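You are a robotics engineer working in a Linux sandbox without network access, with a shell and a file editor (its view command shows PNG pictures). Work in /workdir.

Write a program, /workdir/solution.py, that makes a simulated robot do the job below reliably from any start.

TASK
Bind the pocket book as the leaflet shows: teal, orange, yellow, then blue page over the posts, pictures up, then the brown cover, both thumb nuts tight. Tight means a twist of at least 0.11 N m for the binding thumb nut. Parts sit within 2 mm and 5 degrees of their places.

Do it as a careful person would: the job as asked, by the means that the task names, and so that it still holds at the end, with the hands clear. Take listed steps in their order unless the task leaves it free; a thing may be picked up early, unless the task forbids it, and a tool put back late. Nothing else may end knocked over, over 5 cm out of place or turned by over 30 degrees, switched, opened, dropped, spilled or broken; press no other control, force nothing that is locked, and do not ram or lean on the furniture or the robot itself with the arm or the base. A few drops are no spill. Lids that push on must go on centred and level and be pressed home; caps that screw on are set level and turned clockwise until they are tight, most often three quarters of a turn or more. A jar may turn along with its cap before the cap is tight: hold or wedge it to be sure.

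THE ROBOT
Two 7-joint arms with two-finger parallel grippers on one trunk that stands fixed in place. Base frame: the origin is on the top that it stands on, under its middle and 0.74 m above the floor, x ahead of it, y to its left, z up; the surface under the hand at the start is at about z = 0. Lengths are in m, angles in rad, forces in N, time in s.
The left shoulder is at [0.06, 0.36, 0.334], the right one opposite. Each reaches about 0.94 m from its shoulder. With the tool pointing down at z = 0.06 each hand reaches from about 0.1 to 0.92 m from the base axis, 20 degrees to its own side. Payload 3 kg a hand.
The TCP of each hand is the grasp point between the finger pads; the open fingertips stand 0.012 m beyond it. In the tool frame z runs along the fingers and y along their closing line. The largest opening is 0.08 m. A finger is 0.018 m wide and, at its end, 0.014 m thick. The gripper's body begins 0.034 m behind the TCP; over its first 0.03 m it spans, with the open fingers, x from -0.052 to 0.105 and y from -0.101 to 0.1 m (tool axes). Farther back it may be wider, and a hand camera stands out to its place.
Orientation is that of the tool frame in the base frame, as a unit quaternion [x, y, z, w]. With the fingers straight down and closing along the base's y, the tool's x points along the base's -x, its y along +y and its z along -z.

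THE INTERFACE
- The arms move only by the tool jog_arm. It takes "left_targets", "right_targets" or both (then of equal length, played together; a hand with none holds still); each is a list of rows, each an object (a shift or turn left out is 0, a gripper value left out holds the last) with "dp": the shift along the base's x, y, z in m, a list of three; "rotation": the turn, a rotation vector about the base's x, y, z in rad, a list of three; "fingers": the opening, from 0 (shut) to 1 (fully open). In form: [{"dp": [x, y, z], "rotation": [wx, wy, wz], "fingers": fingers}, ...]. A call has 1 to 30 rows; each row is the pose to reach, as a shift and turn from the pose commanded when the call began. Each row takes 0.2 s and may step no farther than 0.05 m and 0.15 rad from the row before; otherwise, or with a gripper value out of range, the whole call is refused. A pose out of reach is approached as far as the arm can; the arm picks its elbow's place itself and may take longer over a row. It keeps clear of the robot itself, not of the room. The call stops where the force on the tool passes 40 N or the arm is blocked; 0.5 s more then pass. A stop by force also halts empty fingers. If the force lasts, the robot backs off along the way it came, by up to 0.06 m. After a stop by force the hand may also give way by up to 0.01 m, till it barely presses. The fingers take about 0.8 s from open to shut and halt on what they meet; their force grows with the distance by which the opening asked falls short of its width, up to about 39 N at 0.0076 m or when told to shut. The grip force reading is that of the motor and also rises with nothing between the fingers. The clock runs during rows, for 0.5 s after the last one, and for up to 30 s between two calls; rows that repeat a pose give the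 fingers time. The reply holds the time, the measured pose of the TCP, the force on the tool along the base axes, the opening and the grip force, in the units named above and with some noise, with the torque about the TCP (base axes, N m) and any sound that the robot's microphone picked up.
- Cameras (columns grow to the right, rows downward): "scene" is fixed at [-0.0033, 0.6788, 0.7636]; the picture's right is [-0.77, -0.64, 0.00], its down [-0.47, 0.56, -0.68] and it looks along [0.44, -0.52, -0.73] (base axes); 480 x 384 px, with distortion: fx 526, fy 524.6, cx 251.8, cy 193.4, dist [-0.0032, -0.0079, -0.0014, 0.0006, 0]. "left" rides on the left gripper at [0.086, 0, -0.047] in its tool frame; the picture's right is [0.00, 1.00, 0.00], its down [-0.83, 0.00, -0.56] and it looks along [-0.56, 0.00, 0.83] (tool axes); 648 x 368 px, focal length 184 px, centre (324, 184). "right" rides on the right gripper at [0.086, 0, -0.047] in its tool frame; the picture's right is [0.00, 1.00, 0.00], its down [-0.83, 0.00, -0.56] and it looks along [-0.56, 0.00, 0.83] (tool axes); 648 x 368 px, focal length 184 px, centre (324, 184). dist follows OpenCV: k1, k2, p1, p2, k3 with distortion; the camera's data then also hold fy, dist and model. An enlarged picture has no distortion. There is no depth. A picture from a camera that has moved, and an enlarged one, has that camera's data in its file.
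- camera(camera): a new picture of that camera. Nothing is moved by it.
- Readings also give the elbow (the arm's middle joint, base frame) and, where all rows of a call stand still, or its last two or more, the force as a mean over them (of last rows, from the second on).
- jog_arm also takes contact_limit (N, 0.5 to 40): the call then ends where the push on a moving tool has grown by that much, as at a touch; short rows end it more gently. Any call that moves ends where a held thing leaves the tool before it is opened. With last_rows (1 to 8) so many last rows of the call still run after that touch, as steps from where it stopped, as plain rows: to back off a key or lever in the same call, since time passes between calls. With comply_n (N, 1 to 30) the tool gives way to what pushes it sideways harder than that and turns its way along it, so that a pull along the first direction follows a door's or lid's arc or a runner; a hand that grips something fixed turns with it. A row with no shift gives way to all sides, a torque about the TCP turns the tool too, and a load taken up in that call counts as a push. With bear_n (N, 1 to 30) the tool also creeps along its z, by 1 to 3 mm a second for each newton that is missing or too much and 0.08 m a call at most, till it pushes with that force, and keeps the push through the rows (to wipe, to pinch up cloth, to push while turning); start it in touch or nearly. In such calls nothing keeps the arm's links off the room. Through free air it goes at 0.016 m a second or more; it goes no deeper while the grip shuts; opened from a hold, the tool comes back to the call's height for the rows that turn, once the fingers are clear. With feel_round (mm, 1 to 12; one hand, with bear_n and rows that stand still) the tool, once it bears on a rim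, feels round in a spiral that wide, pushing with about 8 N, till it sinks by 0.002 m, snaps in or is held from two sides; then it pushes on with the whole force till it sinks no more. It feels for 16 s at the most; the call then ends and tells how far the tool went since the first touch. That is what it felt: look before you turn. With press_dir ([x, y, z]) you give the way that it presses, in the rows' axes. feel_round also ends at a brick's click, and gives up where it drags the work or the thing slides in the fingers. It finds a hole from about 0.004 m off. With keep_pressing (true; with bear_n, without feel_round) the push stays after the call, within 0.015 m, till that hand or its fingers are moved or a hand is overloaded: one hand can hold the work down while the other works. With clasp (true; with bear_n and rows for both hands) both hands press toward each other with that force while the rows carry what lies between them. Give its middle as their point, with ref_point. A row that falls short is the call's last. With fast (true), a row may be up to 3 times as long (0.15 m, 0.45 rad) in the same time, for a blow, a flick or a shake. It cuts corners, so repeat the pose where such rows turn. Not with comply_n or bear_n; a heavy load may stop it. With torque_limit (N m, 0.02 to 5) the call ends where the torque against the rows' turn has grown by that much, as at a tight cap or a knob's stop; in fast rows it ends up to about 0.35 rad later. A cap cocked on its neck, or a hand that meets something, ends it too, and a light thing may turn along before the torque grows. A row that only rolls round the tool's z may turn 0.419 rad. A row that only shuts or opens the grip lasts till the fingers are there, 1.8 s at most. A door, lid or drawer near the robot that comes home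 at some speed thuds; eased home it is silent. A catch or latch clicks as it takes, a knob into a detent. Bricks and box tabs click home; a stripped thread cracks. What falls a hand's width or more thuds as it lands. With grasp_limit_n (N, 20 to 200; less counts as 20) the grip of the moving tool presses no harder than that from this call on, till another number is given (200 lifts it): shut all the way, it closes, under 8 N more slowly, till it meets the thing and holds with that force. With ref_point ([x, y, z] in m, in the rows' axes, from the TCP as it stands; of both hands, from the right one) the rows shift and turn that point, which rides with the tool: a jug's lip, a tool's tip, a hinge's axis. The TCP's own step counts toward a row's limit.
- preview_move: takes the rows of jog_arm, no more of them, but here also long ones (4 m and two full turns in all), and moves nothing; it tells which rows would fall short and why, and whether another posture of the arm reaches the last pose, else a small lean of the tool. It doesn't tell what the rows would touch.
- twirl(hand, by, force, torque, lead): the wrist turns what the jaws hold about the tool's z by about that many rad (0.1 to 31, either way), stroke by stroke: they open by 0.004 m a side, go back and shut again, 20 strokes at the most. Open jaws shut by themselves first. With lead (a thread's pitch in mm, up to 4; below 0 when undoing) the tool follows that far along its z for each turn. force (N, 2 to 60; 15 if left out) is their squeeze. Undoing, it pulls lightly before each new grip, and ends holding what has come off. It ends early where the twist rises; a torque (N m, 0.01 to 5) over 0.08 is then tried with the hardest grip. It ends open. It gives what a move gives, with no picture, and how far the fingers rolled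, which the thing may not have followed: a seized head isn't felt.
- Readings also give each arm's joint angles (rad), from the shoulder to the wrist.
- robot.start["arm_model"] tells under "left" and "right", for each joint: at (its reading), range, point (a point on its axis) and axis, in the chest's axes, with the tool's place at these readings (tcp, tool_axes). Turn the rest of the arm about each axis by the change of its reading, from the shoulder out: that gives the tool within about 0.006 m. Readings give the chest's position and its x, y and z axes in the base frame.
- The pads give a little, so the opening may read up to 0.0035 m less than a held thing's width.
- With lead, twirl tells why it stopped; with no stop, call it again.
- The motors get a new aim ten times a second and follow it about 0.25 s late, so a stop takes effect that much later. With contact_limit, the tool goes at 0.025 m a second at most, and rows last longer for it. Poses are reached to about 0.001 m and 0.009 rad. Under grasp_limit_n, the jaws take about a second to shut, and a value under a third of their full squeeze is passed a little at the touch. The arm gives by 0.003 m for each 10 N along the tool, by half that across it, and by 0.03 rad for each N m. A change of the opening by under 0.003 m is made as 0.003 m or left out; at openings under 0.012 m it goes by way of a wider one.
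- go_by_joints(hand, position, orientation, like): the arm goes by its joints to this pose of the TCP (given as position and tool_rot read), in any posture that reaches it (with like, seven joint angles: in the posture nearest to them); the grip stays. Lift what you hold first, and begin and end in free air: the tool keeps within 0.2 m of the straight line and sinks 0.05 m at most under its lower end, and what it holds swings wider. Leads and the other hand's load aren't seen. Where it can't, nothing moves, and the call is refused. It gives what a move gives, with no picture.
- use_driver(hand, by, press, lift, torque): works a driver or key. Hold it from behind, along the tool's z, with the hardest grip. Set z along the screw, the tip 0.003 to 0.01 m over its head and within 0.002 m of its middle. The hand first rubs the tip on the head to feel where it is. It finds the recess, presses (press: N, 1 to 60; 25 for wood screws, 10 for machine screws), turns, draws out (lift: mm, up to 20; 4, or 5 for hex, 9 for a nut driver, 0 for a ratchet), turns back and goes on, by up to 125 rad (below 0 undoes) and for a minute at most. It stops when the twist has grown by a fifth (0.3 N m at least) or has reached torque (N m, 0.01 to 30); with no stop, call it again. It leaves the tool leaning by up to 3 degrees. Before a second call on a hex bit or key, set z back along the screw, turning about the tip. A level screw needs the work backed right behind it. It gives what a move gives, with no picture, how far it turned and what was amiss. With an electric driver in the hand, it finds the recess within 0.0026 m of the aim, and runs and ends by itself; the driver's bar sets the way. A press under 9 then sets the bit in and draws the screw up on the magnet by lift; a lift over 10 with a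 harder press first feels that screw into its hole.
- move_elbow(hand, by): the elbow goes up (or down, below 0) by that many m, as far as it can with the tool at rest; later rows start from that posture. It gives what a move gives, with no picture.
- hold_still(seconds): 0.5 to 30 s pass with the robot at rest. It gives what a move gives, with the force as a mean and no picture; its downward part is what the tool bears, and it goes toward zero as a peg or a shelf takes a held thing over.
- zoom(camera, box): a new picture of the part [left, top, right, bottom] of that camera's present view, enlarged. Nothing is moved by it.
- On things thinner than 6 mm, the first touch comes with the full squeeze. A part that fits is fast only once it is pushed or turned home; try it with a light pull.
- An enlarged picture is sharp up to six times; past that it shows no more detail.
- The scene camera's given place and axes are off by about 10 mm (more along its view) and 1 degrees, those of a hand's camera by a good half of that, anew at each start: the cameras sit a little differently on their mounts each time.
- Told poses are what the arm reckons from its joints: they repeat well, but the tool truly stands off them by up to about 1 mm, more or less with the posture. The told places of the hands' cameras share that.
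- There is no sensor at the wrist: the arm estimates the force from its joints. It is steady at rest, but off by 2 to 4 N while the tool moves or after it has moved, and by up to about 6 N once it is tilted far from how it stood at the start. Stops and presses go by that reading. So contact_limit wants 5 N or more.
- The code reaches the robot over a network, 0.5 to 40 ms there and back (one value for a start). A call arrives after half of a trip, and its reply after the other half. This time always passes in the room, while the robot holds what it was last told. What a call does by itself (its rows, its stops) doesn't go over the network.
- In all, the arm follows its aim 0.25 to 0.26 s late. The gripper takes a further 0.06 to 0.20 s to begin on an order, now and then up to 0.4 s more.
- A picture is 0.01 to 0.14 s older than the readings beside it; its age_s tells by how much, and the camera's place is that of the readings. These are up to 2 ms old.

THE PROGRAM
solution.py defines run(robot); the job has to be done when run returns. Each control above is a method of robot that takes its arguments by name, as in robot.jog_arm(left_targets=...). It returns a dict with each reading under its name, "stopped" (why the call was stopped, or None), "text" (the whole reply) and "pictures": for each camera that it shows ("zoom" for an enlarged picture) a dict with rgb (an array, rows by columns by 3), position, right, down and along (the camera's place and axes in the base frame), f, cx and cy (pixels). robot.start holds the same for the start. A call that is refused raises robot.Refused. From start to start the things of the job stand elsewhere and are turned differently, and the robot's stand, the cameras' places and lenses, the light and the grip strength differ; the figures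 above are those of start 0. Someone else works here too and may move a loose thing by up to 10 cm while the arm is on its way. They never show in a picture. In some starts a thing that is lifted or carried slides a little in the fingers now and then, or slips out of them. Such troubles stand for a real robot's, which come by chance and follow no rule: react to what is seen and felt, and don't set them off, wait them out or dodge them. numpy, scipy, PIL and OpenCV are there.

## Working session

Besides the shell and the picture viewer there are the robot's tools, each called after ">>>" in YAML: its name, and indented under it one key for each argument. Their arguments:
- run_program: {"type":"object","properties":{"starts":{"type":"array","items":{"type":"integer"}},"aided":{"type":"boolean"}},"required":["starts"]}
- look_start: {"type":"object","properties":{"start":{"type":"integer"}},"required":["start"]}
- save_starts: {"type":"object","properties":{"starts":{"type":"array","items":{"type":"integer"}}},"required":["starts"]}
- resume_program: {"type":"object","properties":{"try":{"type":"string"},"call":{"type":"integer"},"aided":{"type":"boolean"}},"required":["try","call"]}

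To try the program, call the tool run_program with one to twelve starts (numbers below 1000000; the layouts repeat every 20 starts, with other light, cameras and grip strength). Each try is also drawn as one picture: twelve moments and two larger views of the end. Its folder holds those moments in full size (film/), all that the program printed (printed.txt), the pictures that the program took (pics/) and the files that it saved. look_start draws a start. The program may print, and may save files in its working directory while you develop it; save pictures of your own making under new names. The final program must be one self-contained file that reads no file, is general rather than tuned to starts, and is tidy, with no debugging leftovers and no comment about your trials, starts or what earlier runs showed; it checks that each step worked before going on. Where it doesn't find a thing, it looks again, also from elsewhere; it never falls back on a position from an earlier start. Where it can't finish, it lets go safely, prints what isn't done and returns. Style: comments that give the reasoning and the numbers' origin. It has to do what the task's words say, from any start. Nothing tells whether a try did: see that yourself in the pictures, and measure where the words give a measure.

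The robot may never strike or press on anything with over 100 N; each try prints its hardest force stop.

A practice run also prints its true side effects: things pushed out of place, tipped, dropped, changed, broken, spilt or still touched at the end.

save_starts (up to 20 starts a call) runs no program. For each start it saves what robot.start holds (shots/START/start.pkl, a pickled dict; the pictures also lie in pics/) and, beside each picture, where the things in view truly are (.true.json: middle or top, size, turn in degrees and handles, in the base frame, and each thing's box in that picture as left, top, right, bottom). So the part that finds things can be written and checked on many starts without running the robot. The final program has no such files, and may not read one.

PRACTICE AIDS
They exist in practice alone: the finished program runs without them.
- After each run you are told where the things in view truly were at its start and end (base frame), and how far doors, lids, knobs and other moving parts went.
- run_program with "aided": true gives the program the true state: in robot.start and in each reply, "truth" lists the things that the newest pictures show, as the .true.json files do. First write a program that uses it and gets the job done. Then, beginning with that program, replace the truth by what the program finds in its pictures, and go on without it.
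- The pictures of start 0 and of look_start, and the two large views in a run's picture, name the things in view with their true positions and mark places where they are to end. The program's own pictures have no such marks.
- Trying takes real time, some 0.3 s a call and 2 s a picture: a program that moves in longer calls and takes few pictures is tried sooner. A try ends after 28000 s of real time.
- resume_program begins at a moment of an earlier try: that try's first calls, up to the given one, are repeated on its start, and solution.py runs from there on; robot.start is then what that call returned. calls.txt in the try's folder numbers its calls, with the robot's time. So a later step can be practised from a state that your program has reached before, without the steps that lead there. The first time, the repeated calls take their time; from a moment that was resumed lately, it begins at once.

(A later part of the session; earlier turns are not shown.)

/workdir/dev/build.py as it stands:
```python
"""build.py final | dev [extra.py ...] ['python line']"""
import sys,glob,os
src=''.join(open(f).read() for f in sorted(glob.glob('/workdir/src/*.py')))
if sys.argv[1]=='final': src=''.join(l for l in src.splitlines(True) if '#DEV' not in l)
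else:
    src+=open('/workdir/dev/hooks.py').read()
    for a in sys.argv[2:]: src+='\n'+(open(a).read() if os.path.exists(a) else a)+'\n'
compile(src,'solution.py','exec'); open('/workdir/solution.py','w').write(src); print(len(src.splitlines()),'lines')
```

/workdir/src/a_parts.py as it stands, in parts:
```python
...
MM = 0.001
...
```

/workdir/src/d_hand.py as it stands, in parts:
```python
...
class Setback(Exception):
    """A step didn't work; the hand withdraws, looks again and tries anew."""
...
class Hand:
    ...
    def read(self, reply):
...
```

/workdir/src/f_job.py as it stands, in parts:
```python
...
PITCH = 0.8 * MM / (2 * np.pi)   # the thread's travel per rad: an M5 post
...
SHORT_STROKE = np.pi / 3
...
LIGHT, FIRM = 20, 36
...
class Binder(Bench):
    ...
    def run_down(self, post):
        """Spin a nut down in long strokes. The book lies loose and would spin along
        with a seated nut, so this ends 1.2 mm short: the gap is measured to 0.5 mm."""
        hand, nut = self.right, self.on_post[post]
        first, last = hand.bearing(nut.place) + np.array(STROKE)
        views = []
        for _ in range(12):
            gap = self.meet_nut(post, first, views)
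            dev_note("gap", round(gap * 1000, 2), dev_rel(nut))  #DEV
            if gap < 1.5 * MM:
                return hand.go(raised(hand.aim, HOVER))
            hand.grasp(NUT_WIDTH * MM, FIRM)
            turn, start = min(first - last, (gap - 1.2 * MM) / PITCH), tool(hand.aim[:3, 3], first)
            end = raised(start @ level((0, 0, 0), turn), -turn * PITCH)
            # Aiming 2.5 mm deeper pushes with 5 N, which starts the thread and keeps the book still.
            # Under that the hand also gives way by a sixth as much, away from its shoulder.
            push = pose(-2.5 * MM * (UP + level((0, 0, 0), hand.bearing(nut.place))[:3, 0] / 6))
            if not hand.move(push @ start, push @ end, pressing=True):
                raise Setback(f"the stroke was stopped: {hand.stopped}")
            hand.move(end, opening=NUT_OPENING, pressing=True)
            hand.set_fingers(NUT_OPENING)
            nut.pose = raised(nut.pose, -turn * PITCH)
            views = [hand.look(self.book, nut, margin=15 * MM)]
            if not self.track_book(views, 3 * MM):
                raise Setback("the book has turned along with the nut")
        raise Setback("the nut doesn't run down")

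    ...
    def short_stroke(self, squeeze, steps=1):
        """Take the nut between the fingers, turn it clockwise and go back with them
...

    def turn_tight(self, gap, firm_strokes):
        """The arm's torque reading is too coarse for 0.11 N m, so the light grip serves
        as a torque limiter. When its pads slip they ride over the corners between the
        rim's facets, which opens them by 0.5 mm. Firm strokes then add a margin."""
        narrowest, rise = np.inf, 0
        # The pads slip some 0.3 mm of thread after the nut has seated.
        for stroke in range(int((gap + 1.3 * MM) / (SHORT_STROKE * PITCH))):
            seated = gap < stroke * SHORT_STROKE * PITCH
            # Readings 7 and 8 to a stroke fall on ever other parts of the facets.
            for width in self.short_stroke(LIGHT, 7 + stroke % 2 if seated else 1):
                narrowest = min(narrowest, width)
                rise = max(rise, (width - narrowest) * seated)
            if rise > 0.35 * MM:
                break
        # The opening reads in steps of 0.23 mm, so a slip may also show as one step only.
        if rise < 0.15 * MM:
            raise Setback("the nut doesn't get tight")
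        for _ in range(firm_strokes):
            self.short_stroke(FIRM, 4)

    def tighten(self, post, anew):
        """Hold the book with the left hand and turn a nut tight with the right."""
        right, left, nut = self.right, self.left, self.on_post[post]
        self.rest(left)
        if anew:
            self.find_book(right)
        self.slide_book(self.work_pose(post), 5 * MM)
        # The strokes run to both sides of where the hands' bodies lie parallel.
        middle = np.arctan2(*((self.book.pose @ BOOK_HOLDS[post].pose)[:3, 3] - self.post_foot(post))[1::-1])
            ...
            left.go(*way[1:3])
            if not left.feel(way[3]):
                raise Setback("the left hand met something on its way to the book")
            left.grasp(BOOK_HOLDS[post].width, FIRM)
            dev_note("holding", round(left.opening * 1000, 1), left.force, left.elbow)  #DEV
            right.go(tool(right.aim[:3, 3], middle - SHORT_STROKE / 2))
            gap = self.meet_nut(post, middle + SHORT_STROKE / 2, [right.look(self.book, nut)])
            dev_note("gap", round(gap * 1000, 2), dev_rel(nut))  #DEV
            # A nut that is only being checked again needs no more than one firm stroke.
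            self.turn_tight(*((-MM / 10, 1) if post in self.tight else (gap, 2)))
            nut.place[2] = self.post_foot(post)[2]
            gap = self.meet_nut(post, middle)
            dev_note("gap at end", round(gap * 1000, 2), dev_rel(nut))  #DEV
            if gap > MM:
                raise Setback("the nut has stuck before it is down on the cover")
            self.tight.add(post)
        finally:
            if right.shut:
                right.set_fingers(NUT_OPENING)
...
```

```bash
cd /workdir && python3 - <<'EOF'
import re
p='src/f_job.py'; s=open(p).read()
a=s.index('    def turn_tight('); b=s.index('    def tighten(')
s=s[:a]+'''    def turn_tight(self, gap):
        """The arm's torque reading is too coarse for 0.11 N m, so the grip serves as a
        torque limiter. When its pads slip they ride over the corners between the rim's
        facets, which opens and shuts them by 0.5 mm. The light grip does the bulk of
        the turning; the firm one has to slip as well."""
        # The pages give by about 0.5 mm under the nut, and the gap may be off by as much again.
        narrowest = np.inf
        for stroke, left in enumerate(np.arange(max(gap, -0.4 * MM), -1.6 * MM, -SHORT_STROKE * PITCH)):
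            # Readings 7 and 8 to a stroke fall on ever other parts of the facets.
            widths = self.short_stroke(LIGHT, 7 + stroke % 2 if left < -0.2 * MM else 1)
            narrowest = min(narrowest, *widths)
            if max(widths[1:]) > narrowest + 0.35 * MM and left < 0.6 * MM:
                break
        for stroke in range(6):
            # The opening reads in steps of 0.23 mm.
            steps = np.diff(self.short_stroke(FIRM, 7))
            if stroke > 0 and min(steps.max(), -steps.min()) > 0.15 * MM:
                return
        raise Setback("the nut doesn't get tight")

'''+s[b:]
s=s.replace('''            # A nut that is only being checked again needs no more than one firm stroke.
            self.turn_tight(*((-MM / 10, 1) if post in self.tight else (gap, 2)))
''','''            self.turn_tight(gap)
''')
s=s.replace('''with a seated nut, so this ends 1.2 mm short: the gap is measured to 0.5 mm."""''','''with a seated nut, so this ends 1.5 mm short: the gap is measured to about 0.8 mm."""''')
s=s.replace('if gap < 1.5 * MM:\n                return hand.go','if gap < 1.8 * MM:\n                return hand.go')
s=s.replace('(gap - 1.2 * MM) / PITCH','(gap - 1.5 * MM) / PITCH')
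open(p,'w').write(s)
EOF
python3 dev/build.py dev && cat src/a_parts.py
```

```text
1789 lines
from collections import namedtuple
from itertools import islice, product

import cv2
import numpy as np
from scipy import ndimage
from scipy.spatial.transform import Rotation

MM = 0.001
UP = np.array([0.0, 0.0, 1.0])


# ---------------------------------------------------------------- poses

def pose(shift=(0, 0, 0), turn=(0, 0, 0)):
    """A 4 x 4 pose from a shift and a rotation vector."""
    result = np.eye(4)
    result[:3, :3] = Rotation.from_rotvec(turn).as_matrix()
    result[:3, 3] = shift
    return result


def inverse(frame):
    return np.linalg.inv(frame)


def carry(frame, points):
    """Points given in a frame, in the axes that the frame itself is given in."""
    return np.asarray(points, float) @ frame[:3, :3].T + frame[:3, 3]


def turn_of(frame):
    return Rotation.from_matrix(frame[:3, :3]).as_rotvec()


def yaw_of(frame):
    return np.arctan2(frame[1, 0] - frame[0, 1], frame[0, 0] + frame[1, 1])


def lean_of(frame):
    """The angle between a frame's z and the vertical."""
    return np.arccos(np.clip(frame[2, 2], -1, 1))


def wrap(angle):
    return (angle + np.pi) % (2 * np.pi) - np.pi


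def unit(vectors):
    vectors = np.asarray(vectors, float)
    return vectors / np.maximum(np.linalg.norm(vectors, axis=-1, keepdims=True), 1e-12)


def raised(frame, height):
    return pose(height * UP) @ frame


def level(point, yaw=0.0):
    return pose(point, (0, 0, yaw))


def tool(point, yaw=0.0, tilt=0.0):
    """A tool pose: fingers down and closing along y, then the wrist leaned
    toward +x by tilt, then the whole turned about the vertical by yaw."""
    return level(point, yaw) @ pose(turn=(0, tilt, 0)) @ pose(turn=(0, np.pi, 0))


# ---------------------------------------------------------------- shapes

class Block:
    """An upright prism with rounded corners, given in mm. With the largest
    corner radius it is a cylinder."""

    def __init__(self, middle, size, heights, radius=0.0, drawn=True):
        self.middle = np.array([*middle, sum(heights) / 2]) * MM
        self.half = np.array([*size, heights[1] - heights[0]]) * MM / 2
        self.radius = radius * MM
        self.round = 2 * radius >= max(size)
        self.drawn = drawn

    def gap(self, points):
        """The distance of points from the block, below 0 inside it."""
        out = np.abs(points - self.middle) - self.half
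        corner = out[..., :2] + self.radius
        side = (np.linalg.norm(np.maximum(corner, 0), axis=-1)
                + np.minimum(corner.max(-1), 0) - self.radius)
        both = np.stack([side, out[..., 2]], -1)
        return np.linalg.norm(np.maximum(both, 0), axis=-1) + np.minimum(both.max(-1), 0)

    def hides(self, points, eye):
        """Which points lie behind the block as seen from the eye."""
        skin = 0.1 * MM   # so that a block doesn't hide its own outline
        way = eye - points
        way[np.abs(way) < 1e-9] = 1e-9
        ends = np.stack([(self.middle + s * (self.half - skin) - points) / way for s in (-1, 1)])
        enter, leave = np.maximum(ends.min(0).max(1), 0), np.minimum(ends.max(0).min(1), 1)
        hidden = enter < leave
        if self.radius and hidden.any():
            along = np.linspace(enter[hidden], leave[hidden], 7)[..., None]
            hidden[hidden] = (self.gap(points[hidden] + along * way[hidden]) < -skin / 2).any(0)
        return hidden

    def rim(self):
        """Points round the block's side, from its middle, and their outward normals."""
        points, normals = [], []
        core = self.half[:2] - self.radius
        step = max(2 * MM, self.half.max() / 50)
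        arc = (np.arange(10 if self.radius > 8 * MM else 4) + 0.5)
        for quarter, signs in enumerate([(1, 1), (-1, 1), (-1, -1), (1, -1)]):
            if self.radius > MM:
                angles = (quarter + arc / len(arc)) * np.pi / 2
                normals += list(np.stack([np.cos(angles), np.sin(angles)], 1))
                points += list(core * signs + self.radius * np.array(normals[-len(arc):]))
            axis, sign = quarter % 2, signs[0]
            count = int(2 * core[1 - axis] / step)
            for share in (np.arange(count) + 0.5) / max(count, 1):
                normals.append(np.eye(2)[axis] * sign)
                points.append(self.half[:2] * normals[-1]
                              + np.eye(2)[1 - axis] * core[1 - axis] * (2 * share - 1))
        return np.pad(points, ((0, 0), (0, 1))), np.pad(normals, ((0, 0), (0, 1)))


def cylinder(middle, diameter, heights, drawn=True):
    return Block(middle, (diameter, diameter), heights, diameter / 2, drawn)


class Thing:
    """A rigid thing made of blocks, and where it is believed to be. Marks are
    flat outlines on its faces, such as the rims of holes."""

    def __init__(self, name, blocks, marks=()):
        self.name, self.blocks, self.pose = name, blocks, None
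        points, tangents, drawn = [], [], []
        for block in [*blocks, *marks]:
            rim, normals = block.rim()
            if block in blocks:
                # Where one block adjoins another (a page and its tab) there is no edge.
                beyond = block.middle + rim + 0.3 * MM * normals
                free = np.all([b.gap(beyond) > 0 for b in blocks], 0)
                rim, normals = rim[free], normals[free]
            for height in {block.half[2], -block.half[2]}:
                points.append(block.middle + rim + height * UP)
                tangents.append(np.cross(UP, normals))
                drawn += [block.drawn] * len(rim)
        self.hull = np.concatenate(points)
        self.rims, self.tangents = self.hull[drawn], np.concatenate(tangents)[drawn]

    @property
    def place(self):
        return self.pose[:3, 3]

    @property
    def points(self):
        return carry(self.pose, self.hull)

    def at(self, frame):
        """A copy of the thing at another pose."""
        twin = Thing.__new__(Thing)
        twin.__dict__.update(self.__dict__, pose=frame.copy())
        return twin

    def gap(self, points):
        local = carry(inverse(self.pose), points)
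        return np.min([block.gap(local) for block in self.blocks], 0)

    def distance(self, other):
        """How near two things come to each other; below 0 where they overlap."""
        mine, theirs = self.points, other.points
        apart = max((mine.min(0) - theirs.max(0)).max(), (theirs.min(0) - mine.max(0)).max())
        return apart if apart > 0.04 else min(self.gap(theirs).min(), other.gap(mine).min())

    def hides(self, points, eye):
        back = inverse(self.pose)
        points, eye = carry(back, points), carry(back, eye)
        return np.any([block.hides(points, eye) for block in self.blocks], 0)

    def edges(self, eye):
        """Points on the thing's edges and their directions: the rims of its
        blocks, and the two lines along which a cylinder's side turns out of sight."""
        points, tangents = [self.rims], [self.tangents]
        eye = carry(inverse(self.pose), eye)
        for block in self.blocks:
            away = (eye - block.middle)[:2]
            if block.round and block.drawn and np.linalg.norm(away) > 1.2 * block.radius:
                spread = np.arccos(block.radius / np.linalg.norm(away))
                heights = np.arange(MM / 2 - block.half[2], block.half[2], MM)[:, None]
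                for angle in np.arctan2(away[1], away[0]) + np.array([-spread, spread]):
                    foot = block.radius * np.array([np.cos(angle), np.sin(angle), 0])
                    points.append(block.middle + foot + heights * UP)
                    tangents.append(np.tile(UP, (len(heights), 1)))
        return (carry(self.pose, np.concatenate(points)),
                np.concatenate(tangents) @ self.pose[:3, :3].T)


# ---------------------------------------------------------------- the kit
# Sizes in mm, measured in enlarged pictures of the parts. A flat part's origin
# is the middle of its underside, x runs along it and +y toward its holes.

SHEET = (120, 52)
POSTS = [(-38, 16), (38, 16)]
TABS = {"teal": -42, "orange": -14, "yellow": 14, "blue": 42}
ORDER = ["teal", "orange", "yellow", "blue", "brown"]
THICKNESS = {"back": 4, "teal": 3, "orange": 3, "yellow": 3, "blue": 3, "brown": 4}
POST_TOP = 27.5
NUT_WIDTH, NUT_HEIGHT = 22, 14
BOARD_TOP, MAT_TOP, RAIL_TOP = 9, 19, 17
BOARD, MAT, LEAFLET_WIDTH = (200, 620), (150, 84), 420


def sheet_shape(name, floor=0):
    """The blocks and marks of a page or cover whose underside is at a height."""
    heights = (floor, floor + THICKNESS[name])
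    blocks = [Block((0, 0), SHEET, heights, 4)]
    marks = [cylinder(post, 5.8, (z, z)) for post in POSTS for z in heights if name != "back"]
    if name in TABS:
        blocks.append(Block((TABS[name], -26), (24, 16), heights, 3))
    if name == "brown":
        # Both sides of the gold line that frames its picture.
        marks += [Block((0, -7.6), (108 + line, 29.3 + line), heights[1:] * 2, 2.5) for line in (-0.9, 0.9)]
    return blocks, marks


def make_sheet(name):
    return Thing(name, *sheet_shape(name))


def post_blocks(floor):
    """The posts above a height; each ends in a chamfer."""
    return [cylinder(post, *size) for post in POSTS
            for size in [(4.8, (floor, POST_TOP - 1.5)), (3.5, (POST_TOP - 1.5, POST_TOP))]]


def make_book(count):
    """The back cover with its posts and so many layers on it."""
    blocks, floor = [], 0
    for name in ["back", *ORDER[:count]]:
        layer, marks = sheet_shape(name, floor)
        blocks, floor = layer + blocks, floor + THICKNESS[name]
    return Thing("book", blocks + post_blocks(floor), marks)


def stack_height(count):
    return sum(THICKNESS[name] for name in ["back", *ORDER[:count]])


def make_nut():
    """The origin is the middle of the collar's underside."""
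    return Thing("nut", [cylinder((0, 0), NUT_WIDTH, (4, NUT_HEIGHT)), cylinder((0, 0), 12, (0, 4))],
                 [cylinder((0, 0), 6, (NUT_HEIGHT, NUT_HEIGHT)), cylinder((0, 0), 8, (0, 0))])


def make_board():
    """The board with its mat, the rails that the pages wait on and two pegs."""
    rails = [Block((x, y), (5, 30), (BOARD_TOP, RAIL_TOP), drawn=False)
             for x in (-22, 22) for y in (-186, -102, 102, 186, 270)]
    pegs = [cylinder((x, -265), 4, (BOARD_TOP, 14), drawn=False) for x in (-35, 35)]
    return Thing("board", [Block((0, 0), MAT, (BOARD_TOP, MAT_TOP - 1)),
                           Block((0, 0), BOARD, (0, BOARD_TOP), drawn=False)] + rails + pegs)


def make_leaflet(width):
    """The origin is the middle of its foot; x runs up its face, which leans back by 30 degrees."""
    return Thing("leaflet", [Block((155, 0), (310, width), (-100, 0))])


def make_fingers(opening):
    """The two fingers in the tool frame, at an opening in m."""
    half = opening / MM / 2
    return Thing("fingers", [Block((0, side * (half + thick / 2)), (wide, thick), reach)
                             for side in (-1, 1)
                             for wide, thick, reach in [(18, 14, (-4, 12)), (22, 25, (-34, -4))]])


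def make_palm():
    """The rest of the hand in the tool frame: body, the box on its back, camera and wrist."""
    return Thing("palm", [Block((0, 0), (60, 204), (-100, -34), 15),
                          Block((-26, 0), (52, 34), (-95, -40)),
                          Block((91, 0), (28, 28), (-68, -38)),
                          Block((55, 0), (60, 20), (-95, -60)),
                          cylinder((0, 0), 150, (-280, -100))])
```

>>> run_program:
  starts: [21,37,27,38]
  aided: true

```text
start 21: the program ran to its end; ended at 403 s after 390 calls; force stops 0; side effects: none; picture: runs/039_start21/film.png
truly, at the start (base frame, m): back cover with posts middle [0.32, 0.175, 0.033], turned -90.0 degrees; teal tabbed page middle [0.32, 0.357, 0.019], turned -90.0 degrees; orange tabbed page middle [0.32, -0.015, 0.019], turned -90.0 degrees; yellow tabbed page middle [0.32, 0.441, 0.019], turned -90.0 degrees; blue tabbed page middle [0.32, 0.069, 0.019], turned -90.0 degrees; brown front cover middle [0.32, 0.277, 0.019], turned -90.0 degrees; binding thumb nut middle [0.212, -0.032, 0.01], turned 151.0 degrees; binding thumb nut middle [0.444, -0.12, 0.007], turned -135.0 degrees; binding leaflet middle [0.604, 0.13, 0.133], turned -86.0 degrees; binding project board middle [0.32, 0.175, 0.01], turned -90.0 degrees
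truly, at the end (base frame, m): back cover with posts middle [0.32, 0.174, 0.033], turned -91.0 degrees; teal tabbed page middle [0.319, 0.17, 0.024], turned -90.0 degrees; orange tabbed page middle [0.319, 0.17, 0.027], turned -90.0 degrees; yellow tabbed page middle [0.319, 0.171, 0.03], turned -91.0 degrees; blue tabbed page middle [0.319, 0.171, 0.033], turned -91.0 degrees; brown front cover middle [0.319, 0.175, 0.037], turned -91.0 degrees; binding thumb nut middle [0.211, -0.032, 0.01], turned 152.0 degrees; binding thumb nut middle [0.282, 0.191, 0.047], turned 32.0 degrees; binding project board middle [0.32, 0.175, 0.01], turned -90.0 degrees; binding leaflet middle [0.604, 0.13, 0.133], turned -86.0 degrees
Setback: there is no room for the fingers at the nut
Setback: there is no room for the fingers at the nut
Setback: there is no room for the fingers at the nut
Setback: there is no room for the fingers at the nut
Setback: there is no room for the fingers at the nut
Setback: there is no room for the fingers at the nut
Setback: there is no room for the fingers at the nut
Stopped: 7 tries failed. Not on the posts: nothing. Nuts not tight: 2.
The right hand couldn't be taken to its rest: there is no clear way for the right hand

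start 37: the program ran to its end; ended at 902 s after 839 calls; force stops 0; side effects: none; picture: runs/039_start37/film.png
truly, at the start (base frame, m): back cover with posts middle [0.272, 0.172, 0.033], turned -90.0 degrees; teal tabbed page middle [0.273, 0.354, 0.019], turned -90.0 degrees; orange tabbed page middle [0.271, -0.018, 0.019], turned -90.0 degrees; yellow tabbed page middle [0.273, 0.438, 0.019], turned -90.0 degrees; blue tabbed page middle [0.271, 0.066, 0.019], turned -90.0 degrees; brown front cover middle [0.272, 0.274, 0.019], turned -90.0 degrees; binding thumb nut middle [0.249, -0.128, 0.016], turned 165.0 degrees; binding thumb nut middle [0.383, -0.093, 0.011], turned -87.0 degrees; binding leaflet middle [0.577, 0.167, 0.133], turned -91.0 degrees; binding project board middle [0.272, 0.172, 0.01], turned -90.0 degrees
truly, at the end (base frame, m): back cover with posts middle [0.272, 0.172, 0.033], turned -90.0 degrees; teal tabbed page middle [0.272, 0.168, 0.024], turned -90.0 degrees; orange tabbed page middle [0.271, 0.168, 0.027], turned -90.0 degrees; yellow tabbed page middle [0.271, 0.168, 0.03], turned -90.0 degrees; blue tabbed page middle [0.271, 0.168, 0.033], turned -90.0 degrees; brown front cover middle [0.271, 0.172, 0.037], turned -90.0 degrees; binding thumb nut middle [0.234, 0.188, 0.046], turned 81.0 degrees; binding thumb nut middle [0.31, 0.188, 0.046], turned 134.0 degrees; ball of twine middle [0.595, -0.505, 0.035], turned 90.0 degrees; art brush middle [0.582, 0.84, 0.125], turned -175.0 degrees
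Setback: the book has turned along with the nut
The book is bound, and both nuts are tight.

start 27: the program ran to its end; ended at 468 s after 378 calls; force stops 0; side effects: none; picture: runs/039_start27/film.png
truly, at the start (base frame, m): back cover with posts middle [0.32, 0.225, 0.033], turned -90.0 degrees; teal tabbed page middle [0.32, 0.407, 0.019], turned -90.0 degrees; orange tabbed page middle [0.32, 0.035, 0.019], turned -90.0 degrees; yellow tabbed page middle [0.32, 0.491, 0.019], turned -90.0 degrees; blue tabbed page middle [0.32, 0.119, 0.019], turned -90.0 degrees; brown front cover middle [0.32, 0.327, 0.019], turned -90.0 degrees; binding thumb nut middle [0.227, 0.138, 0.016], turned 17.0 degrees; binding thumb nut middle [0.37, -0.028, 0.016], turned 16.0 degrees; binding leaflet middle [0.623, 0.356, 0.133], turned -90.0 degrees; binding project board middle [0.32, 0.225, 0.01], turned -90.0 degrees
truly, at the end (base frame, m): back cover with posts middle [0.318, 0.233, 0.033], turned -97.0 degrees; teal tabbed page middle [0.317, 0.229, 0.025], turned -97.0 degrees; orange tabbed page middle [0.317, 0.229, 0.028], turned -97.0 degrees; yellow tabbed page middle [0.32, 0.319, 0.023], turned -95.0 degrees; blue tabbed page middle [0.32, 0.119, 0.019], turned -90.0 degrees; brown front cover middle [0.32, 0.324, 0.019], turned -88.0 degrees; binding thumb nut middle [0.227, 0.138, 0.016], turned 17.0 degrees; binding thumb nut middle [0.37, -0.028, 0.016], turned 16.0 degrees; binding leaflet middle [0.623, 0.356, 0.133], turned -90.0 degrees; ball of twine middle [0.645, -0.455, 0.035], turned 90.0 degrees; binding project board middle [0.32, 0.225, 0.01], turned -90.0 degrees
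Setback: the orange sheet has slid too far in the fingers
Setback: the left hand was stopped: stopped in row 10 (left hand): the held thing left the tool; the commanded pose is now the measured one
Setback: the left hand was stopped: stopped in row 7 (left hand): the held thing left the tool; the commanded pose is now the measured one
Setback: the yellow sheet has slid too far in the fingers
Setback: the left hand's grip reads 0.0481 m instead of 0.0520 m
Setback: the yellow has moved
Setback: the yellow sheet has slid too far in the fingers
Setback: the yellow sheet doesn't go over the posts
Stopped: 7 tries failed. Not on the posts: yellow, blue, brown. Nuts not tight: 2.

start 38: the program ran to its end; ended at 473 s after 413 calls; force stops 0; side effects: none; picture: runs/039_start38/film.png
truly, at the start (base frame, m): back cover with posts middle [0.32, 0.175, 0.033], turned -90.0 degrees; teal tabbed page middle [0.32, 0.357, 0.019], turned -90.0 degrees; orange tabbed page middle [0.32, -0.015, 0.019], turned -90.0 degrees; yellow tabbed page middle [0.32, 0.441, 0.019], turned -90.0 degrees; blue tabbed page middle [0.32, 0.069, 0.019], turned -90.0 degrees; brown front cover middle [0.32, 0.277, 0.019], turned -90.0 degrees; binding thumb nut middle [0.231, -0.013, 0.016], turned 130.0 degrees; binding thumb nut middle [0.507, -0.078, 0.007], turned -83.0 degrees; binding leaflet middle [0.614, 0.165, 0.133], turned -88.0 degrees; binding project board middle [0.32, 0.175, 0.01], turned -90.0 degrees
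truly, at the end (base frame, m): back cover with posts middle [0.32, 0.175, 0.033], turned -90.0 degrees; teal tabbed page middle [0.321, 0.171, 0.024], turned -90.0 degrees; orange tabbed page middle [0.32, 0.171, 0.027], turned -90.0 degrees; yellow tabbed page middle [0.32, 0.171, 0.03], turned -90.0 degrees; blue tabbed page middle [0.32, 0.172, 0.033], turned -90.0 degrees; brown front cover middle [0.32, 0.176, 0.037], turned -90.0 degrees; binding thumb nut middle [0.231, -0.013, 0.016], turned 130.0 degrees; binding thumb nut middle [0.507, -0.078, 0.007], turned -83.0 degrees; ball of twine middle [0.645, -0.505, 0.035], turned 90.0 degrees
Setback: there is no room for the fingers at the nut
Setback: there is no room for the fingers at the nut
Setback: there is no room for the fingers at the nut
Setback: there is no room for the fingers at the nut
Setback: there is no room for the fingers at the nut
Setback: there is no room for the fingers at the nut
Setback: there is no room for the fingers at the nut
Stopped: 7 tries failed. Not on the posts: nothing. Nuts not tight: 2.
```

```bash
cd /workdir; grep -v "posts \[\| track \| book 0\." runs/039_start27/dbg.txt | cut -c1-200
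```

```text
  9   8.2 spot board [1.14, 0.87]
  9   8.2 spot book [1.02, 0.83]
 21  21.8 calibrated left [ 0.44  0.44  7.68 -0.33  0.33 -0.19] [0.83 0.86 0.82 0.84] book@[320.4 225.2  19.2  -0.1  -0.2   0.4] err[ 0.3  0.2 -0.1] yaw 0.4 tilt 0/0 board@[320.5 225.    0.5  -0.5  -0
 21  21.8 spot teal [1.68, 1.12]
 21  21.8 spot orange [1.16, 0.83]
 21  21.8 spot yellow [1.36, 1.03]
 21  21.8 spot blue [1.73, 1.19]
 21  21.8 spot brown [1.08, 0.79]
 21  21.8 nuts [(1.81, [0.373, -0.026, 0.011]), (1.66, [0.229, 0.137, 0.009]), (0.45, [0.567, 0.463, 0.0]), (-0.53, [0.297, 0.313, 0.02])]
 21  21.8 STAGE pages leaflet@[527.6 379.9   0.    0.  -60.    0. ] err[ -96.7   19.9 -132.2] yaw 0.0 tilt 60/0 cpu 18
 21  21.8 seated? 186.5 [-6.63 -6.58] 0.002
 25  37.6 grip [   0.      0.     11.99   -0.   -145.62   -0.  ] 0.066 at [ 320.24  411.84   29.38    0.47 -145.73    0.09]
 29  43.0    newkey left_mean force [0.2, 1.42, 0.85]
 29  43.0    newkey right_mean force [1.19, 0.32, -0.41]
 37  49.5    move left at [ 322.3   224.5    50.2     0.61 -145.56    0.3 ] miss [ 0.65 -0.15 10.67] F [0.2 0.8 1. ] stopped in row 6 (left hand): the force on the tool changed by as much as was asked
 38  49.5 threading 0.93 [15.17 15.47] tips 0.0235 stopped in row 6 (left hand): the force on the tool changed by as much as was asked; the commanded pose now lies on the row's line, as far along as t
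 43  54.2 threading 0.19 [4.33 4.53] tips 0.0235 None
 46  56.2 seated? 0.24 [0.4  0.52] 0.003
 46  56.2 seated? 186.09 [-9.4  -9.29] 0.002
 50  58.4 grip [  14.      0.     11.99   -0.   -145.62   -0.  ] 0.066 at [ 334.46   39.28   29.45    0.39 -145.76    0.27]
 62  70.1    move left at [ 337.3   224.7    60.      0.44 -137.69   -1.33] miss [ 0.16  0.12 15.34] F [-0.8  0.8  0.6] stopped in row 4 (left hand): the force on the tool changed by as much as was as
 63  70.1 threading 0.46 [11.95 20.44] tips 0.0205 stopped in row 4 (left hand): the force on the tool changed by as much as was asked; the commanded pose now lies on the row's line, as far along as t
 67  74.0    move left at [ 338.9   224.6    57.7    -0.14 -131.33   -0.72] miss [ 0.4  -0.19 13.6 ] F [-1.  -1.3  0.4] stopped in row 5 (left hand): the force on the tool changed by as much as was as
 68  74.0 threading 0.86 [ 7.   21.45] tips 0.0205 stopped in row 5 (left hand): the force on the tool changed by as much as was asked; the commanded pose now lies on the row's line, as far along as t
 70  75.5 SETBACK the orange sheet has slid too far in the fingers
 73  80.6    move left at [ 341.1    39.4    32.8    -0.69 -119.17    1.11] miss [0.2  0.03 1.22] F [-1.7  1.3  1.9] stopped in row 6 (left hand): the force on the tool changed by as much as was asked
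 81  85.8 spot orange [1.64, 1.11]
 81  85.8 spot brown [1.12, 0.78]
 81  85.8 nuts [(1.79, [0.372, -0.024, 0.011]), (1.62, [0.23, 0.139, 0.009]), (0.51, [0.593, 0.277, 0.0]), (0.43, [0.684, 0.378, 0.0])]
 87  94.7 found 0.89 orange@[320.6  39.2  17.1  -0.   -0.2   0.5] err[ 0.7  0.2 -0.4] yaw 0.5 tilt 0/0
 87  94.7 seated? 186.41 [-9.77 -9.54] 0.003
 98 113.4 spot book [1.57, 1.17]
104 124.1 seated? 198.79 [-9.14 -8.91] 0.003
108 132.9 grip [  14.      0.     11.99   -0.   -145.62   -0.  ] 0.066 at [ 334.64   39.35   29.22    0.61 -145.76    0.26]
121 146.1 threading 0.75 [2.07 2.06] tips 0.0205 None
124 148.1 seated? 0.41 [0.32 0.46] 0.002
124 148.1 seated? 266.98 [-11.9  -11.87] 0.004
128 150.8 grip [ -14.      0.     11.99   -0.   -145.62   -0.  ] 0.066 at [ 305.92  495.84   29.31    0.53 -145.75   -0.19]
134 158.3    move left at [ 311.4   325.9    69.5    -8.08 -145.45   -2.29] miss [-0.76 23.26  0.32] F [ 0.5  1.  -0.7] stopped in row 10 (left hand): the held thing left the tool; the commanded pose 
134 158.3 SETBACK the left hand was stopped: stopped in row 10 (left hand): the held thing left the tool; the commanded pose is now the measured one
145 169.1 spot yellow [1.43, 1.0]
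145 169.1 spot brown [0.91, 0.78]
145 169.1 nuts [(1.78, [0.373, -0.026, 0.011]), (1.65, [0.229, 0.137, 0.009]), (0.46, [0.544, 0.267, 0.0]), (0.44, [0.567, 0.463, 0.0])]
151 181.9 found 0.83 yellow@[317.9 371.1  19.9  -5.2   0.2   1.6] err[1.  0.2 0.7] yaw 0.6 tilt 5/5
151 181.9 seated? 143.29 [-10.77 -11.08] 0.091
151 181.9    swivel left [ 0.37 -0.56 -0.62  2.9  -0.46  0.77 -2.46] [-0.03  0.44  0.64]
152 188.4    newkey left hand out of reach, approached as far as the arm can row 1
152 188.4    raised [-0.04 -0.48 -0.14  2.92 -0.1   0.7  -2.71] [-0.01  0.37  0.65] [ 0.37  0.24 -0.25 -0.12  0.07 -0.03]
158 195.5 seated? 143.36 [-10.34 -10.66] 0.091
166 208.5 grip [ -14.      0.     16.02   -0.   -154.22   -0.  ] 0.066 at [ 303.73  372.48   35.66    0.57 -154.1     7.23]
172 216.8    move left at [ 313.8   301.4    71.2    -8.69 -153.6    -2.21] miss [ 0.05 -1.   -0.57] F [-0.6  1.3 -0.3] stopped in row 7 (left hand): the held thing left the tool; the commanded pose i
172 216.8 SETBACK the left hand was stopped: stopped in row 7 (left hand): the held thing left the tool; the commanded pose is now the measured one
178 223.7    swivel left [ 0.65 -0.22 -0.8   2.89 -0.14  0.87  0.03] [0.09 0.42 0.66]
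179 224.6    raised [ 0.65 -0.22 -0.8   2.89 -0.14  0.87  0.03] [0.09 0.41 0.66] [-0.51  0.15 -0.03 -0.02  0.08 -0.07]
184 227.0 spot yellow [1.49, 1.09]
184 227.0 spot brown [0.77, 0.67]
184 227.0 nuts [(1.76, [0.372, -0.026, 0.011]), (1.64, [0.23, 0.139, 0.009]), (0.51, [0.593, 0.277, 0.0]), (0.44, [0.686, 0.378, 0.0])]
190 238.8 found 0.75 yellow@[319.3 319.9  22.1  -0.3   0.1  -3.8] err[ 0.  -0.1  0.6] yaw 0.2 tilt 0/0
190 238.8 seated? 88.63 [-6.89 -6.99] 0.006
190 238.8    swivel left [ 0.86 -0.78 -0.98  2.86 -0.8   0.96 -2.05] [-0.01  0.55  0.59]
191 245.3    raised [ 0.35 -0.53 -0.41  2.91 -0.3   0.75 -2.41] [-0.02  0.42  0.64] [-0.16  0.24  0.17  0.02 -0.09  0.27]
197 252.1 seated? 88.64 [-6.72 -6.81] 0.006
201 254.7 grip [ -14.      0.     11.99   -0.   -145.62   -0.  ] 0.066 at [ 305.22  321.22   33.63   -4.95 -145.55   -1.45]
214 267.6 threading 1.04 [20.55 18.03] tips 0.0175 None
219 270.9 threading 0.73 [17.9  18.08] tips 0.0175 None
221 272.1 SETBACK the yellow sheet has slid too far in the fingers
224 275.8    move left at [ 305.1   322.5    32.9    -7.35 -146.26   -7.35] miss [ 0.54  0.61 10.86] F [-1.   1.   2.7] stopped in row 3 (left hand): the force on the tool changed by as much as was as
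232 281.8 spot yellow [1.54, 1.11]
232 281.8 spot brown [0.77, 0.66]
232 281.8 nuts [(1.62, [0.372, -0.028, 0.011]), (1.01, [0.227, 0.136, 0.009]), (0.42, [0.558, 0.474, 0.0]), (-0.52, [0.283, 0.117, 0.02])]
238 294.9 found 0.78 yellow@[319.  321.1  21.8  -0.3   0.1  -5.1] err[0.7 0.1 0.3] yaw -0.1 tilt 0/0
238 294.9 seated? 88.92 [-6.99 -7.05] 0.006
238 294.9    swivel left [ 0.59 -0.61 -0.71  2.9  -0.54  0.81 -2.25] [-0.02  0.48  0.63]
239 300.9    raised [ 0.38 -0.54 -0.46  2.91 -0.35  0.75 -2.39] [-0.02  0.43  0.64] [ 0.35 -0.17 -0.44 -0.02  0.09  0.16]
245 307.7 seated? 88.96 [-7.3  -7.36] 0.006
249 310.4 grip [ -14.      0.     11.99   -0.   -145.62   -0.  ] 0.066 at [ 304.65  323.01   33.62   -6.58 -145.5    -1.95]
253 316.1 SETBACK the left hand's grip reads 0.0481 m instead of 0.0520 m
260 321.7 spot yellow [1.43, 1.03]
260 321.7 spot blue [1.74, 1.2]
260 321.7 spot brown [0.78, 0.67]
260 321.7 nuts [(1.8, [0.373, -0.026, 0.011]), (1.65, [0.229, 0.137, 0.009]), (0.44, [0.556, 0.467, 0.0]), (0.41, [0.544, 0.269, 0.0])]
266 335.9 found 0.78 yellow@[321.5 322.5  21.8  -0.4   0.1  -4.2] err[ 1.2 -0.4  0.3] yaw 0.8 tilt 0/0
266 335.9 seated? 91.1 [-7.33 -7.38] 0.007
266 335.9    swivel left [ 0.62 -0.61 -0.74  2.89 -0.56  0.82 -2.23] [-0.01  0.48  0.63]
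267 343.0    raised [ 0.13 -0.49 -0.17  2.92 -0.13  0.72 -2.54] [-0.02  0.38  0.65] [-0.35  0.39 -0.34  0.18  0.05  0.06]
273 349.9 seated? 91.3 [-7.39 -7.44] 0.007
281 354.1 grip [  14.     -4.     11.99   -0.   -145.62   -0.  ] 0.068 at [ 334.77  317.89   33.53   -5.46 -145.61   -1.52]
284 357.7 SETBACK the yellow has moved
290 361.3 spot yellow [1.5, 1.09]
290 361.3 spot blue [1.74, 1.2]
290 361.3 spot brown [0.78, 0.68]
290 361.3 nuts [(1.76, [0.372, -0.024, 0.011]), (1.62, [0.23, 0.139, 0.009]), (0.49, [0.593, 0.277, 0.0]), (0.43, [0.687, 0.377, 0.0])]
296 375.1 found 0.76 yellow@[321.5 323.5  22.   -0.3   0.   -4.1] err[1.3 0.5 0.5] yaw 0.9 tilt 0/0
296 375.1 seated? 92.35 [-7.18 -7.18] 0.005
296 375.1    swivel left [ 0.59 -0.6  -0.7   2.89 -0.53  0.81 -2.25] [-0.02  0.47  0.63]
297 381.3    raised [ 0.38 -0.53 -0.46  2.9  -0.34  0.75 -2.39] [-0.01  0.43  0.64] [ 0.32  0.19  0.25  0.17  0.17 -0.01]
303 388.1 seated? 92.25 [-7.16 -7.16] 0.005
307 391.6 grip [ -35.      0.     11.99   -0.   -145.62   -0.  ] 0.066 at [ 286.21  326.41   33.52   -5.27 -145.53   -1.65]
317 400.1 SETBACK the yellow sheet has slid too far in the fingers
328 410.0 spot yellow [1.48, 1.1]
328 410.0 spot blue [1.71, 1.18]
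328 410.0 spot brown [0.77, 0.66]
328 410.0 nuts [(1.58, [0.372, -0.028, 0.011]), (1.0, [0.227, 0.136, 0.009]), (0.44, [0.558, 0.474, 0.0]), (-0.56, [0.37, 0.236, 0.029])]
334 424.1 found 0.77 yellow@[321.7 322.7  21.6  -0.5   0.1  -4.4] err[ 0.4 -0.3  0.1] yaw 0.6 tilt 0/0
334 424.1 seated? 91.24 [-7.58 -7.69] 0.008
334 424.1    swivel left [ 0.57 -0.59 -0.69  2.89 -0.52  0.8  -2.26] [-0.01  0.47  0.63]
335 430.4    raised [ 0.3  -0.52 -0.38  2.91 -0.27  0.74 -2.44] [-0.02  0.42  0.65] [-0.01  0.29  0.02 -0.   -0.   -0.14]
341 437.2 seated? 91.24 [-7.37 -7.48] 0.008
345 439.8 grip [ -14.      0.     11.99   -0.   -145.62   -0.  ] 0.066 at [ 307.29  324.46   33.38   -5.64 -145.6    -1.58]
357 450.0    move left at [ 305.2   235.3    62.2    -6.7  -145.15   -1.07] miss [ 0.13  0.81 17.  ] F [-0.2  0.   1.2] stopped in row 2 (left hand): the force on the tool changed by as much as was as
358 450.0 threading 0.53 [22.57 22.95] tips 0.0175 stopped in row 2 (left hand): the force on the tool changed by as much as was asked; the commanded pose now lies on the row's line, as far along as t
362 453.2    move left at [ 305.3   234.2    62.1    -6.98 -144.55    1.37] miss [ 0.19 -0.82 16.44] F [-0.1 -0.1  3.3] stopped in row 2 (left hand): the force on the tool changed by as much as was as
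363 453.2 threading 0.71 [21.98 22.38] tips 0.0175 stopped in row 2 (left hand): the force on the tool changed by as much as was asked; the commanded pose now lies on the row's line, as far along as t
367 456.3    move left at [ 305.7   235.     61.9    -7.89 -144.26    1.67] miss [ 0.39  0.48 16.17] F [ 0.2 -0.7  1.8] stopped in row 2 (left hand): the force on the tool changed by as much as was as
368 456.3 threading 0.81 [21.98 22.45] tips 0.0175 stopped in row 2 (left hand): the force on the tool changed by as much as was asked; the commanded pose now lies on the row's line, as far along as t
369 457.3 SETBACK the yellow sheet doesn't go over the posts
377 466.9    swivel left [ 0.04 -0.31 -0.34  2.36 -0.24  1.67 -0.2 ] [0.04 0.39 0.66]
378 467.8    raised [ 0.04 -0.3  -0.34  2.36 -0.24  1.67 -0.2 ] [0.04 0.39 0.66] [ 0.01 -0.27  0.39  0.12  0.08 -0.06]
378 467.8 END elbows {'left': [array([-0.03,  0.24,  0.5 ]), array([0.32, 0.55, 0.66])], 'right': [array([ 0.03, -0.38,  0.56]), array([ 0.25, -0.23,  0.66])]} cpu 127
```

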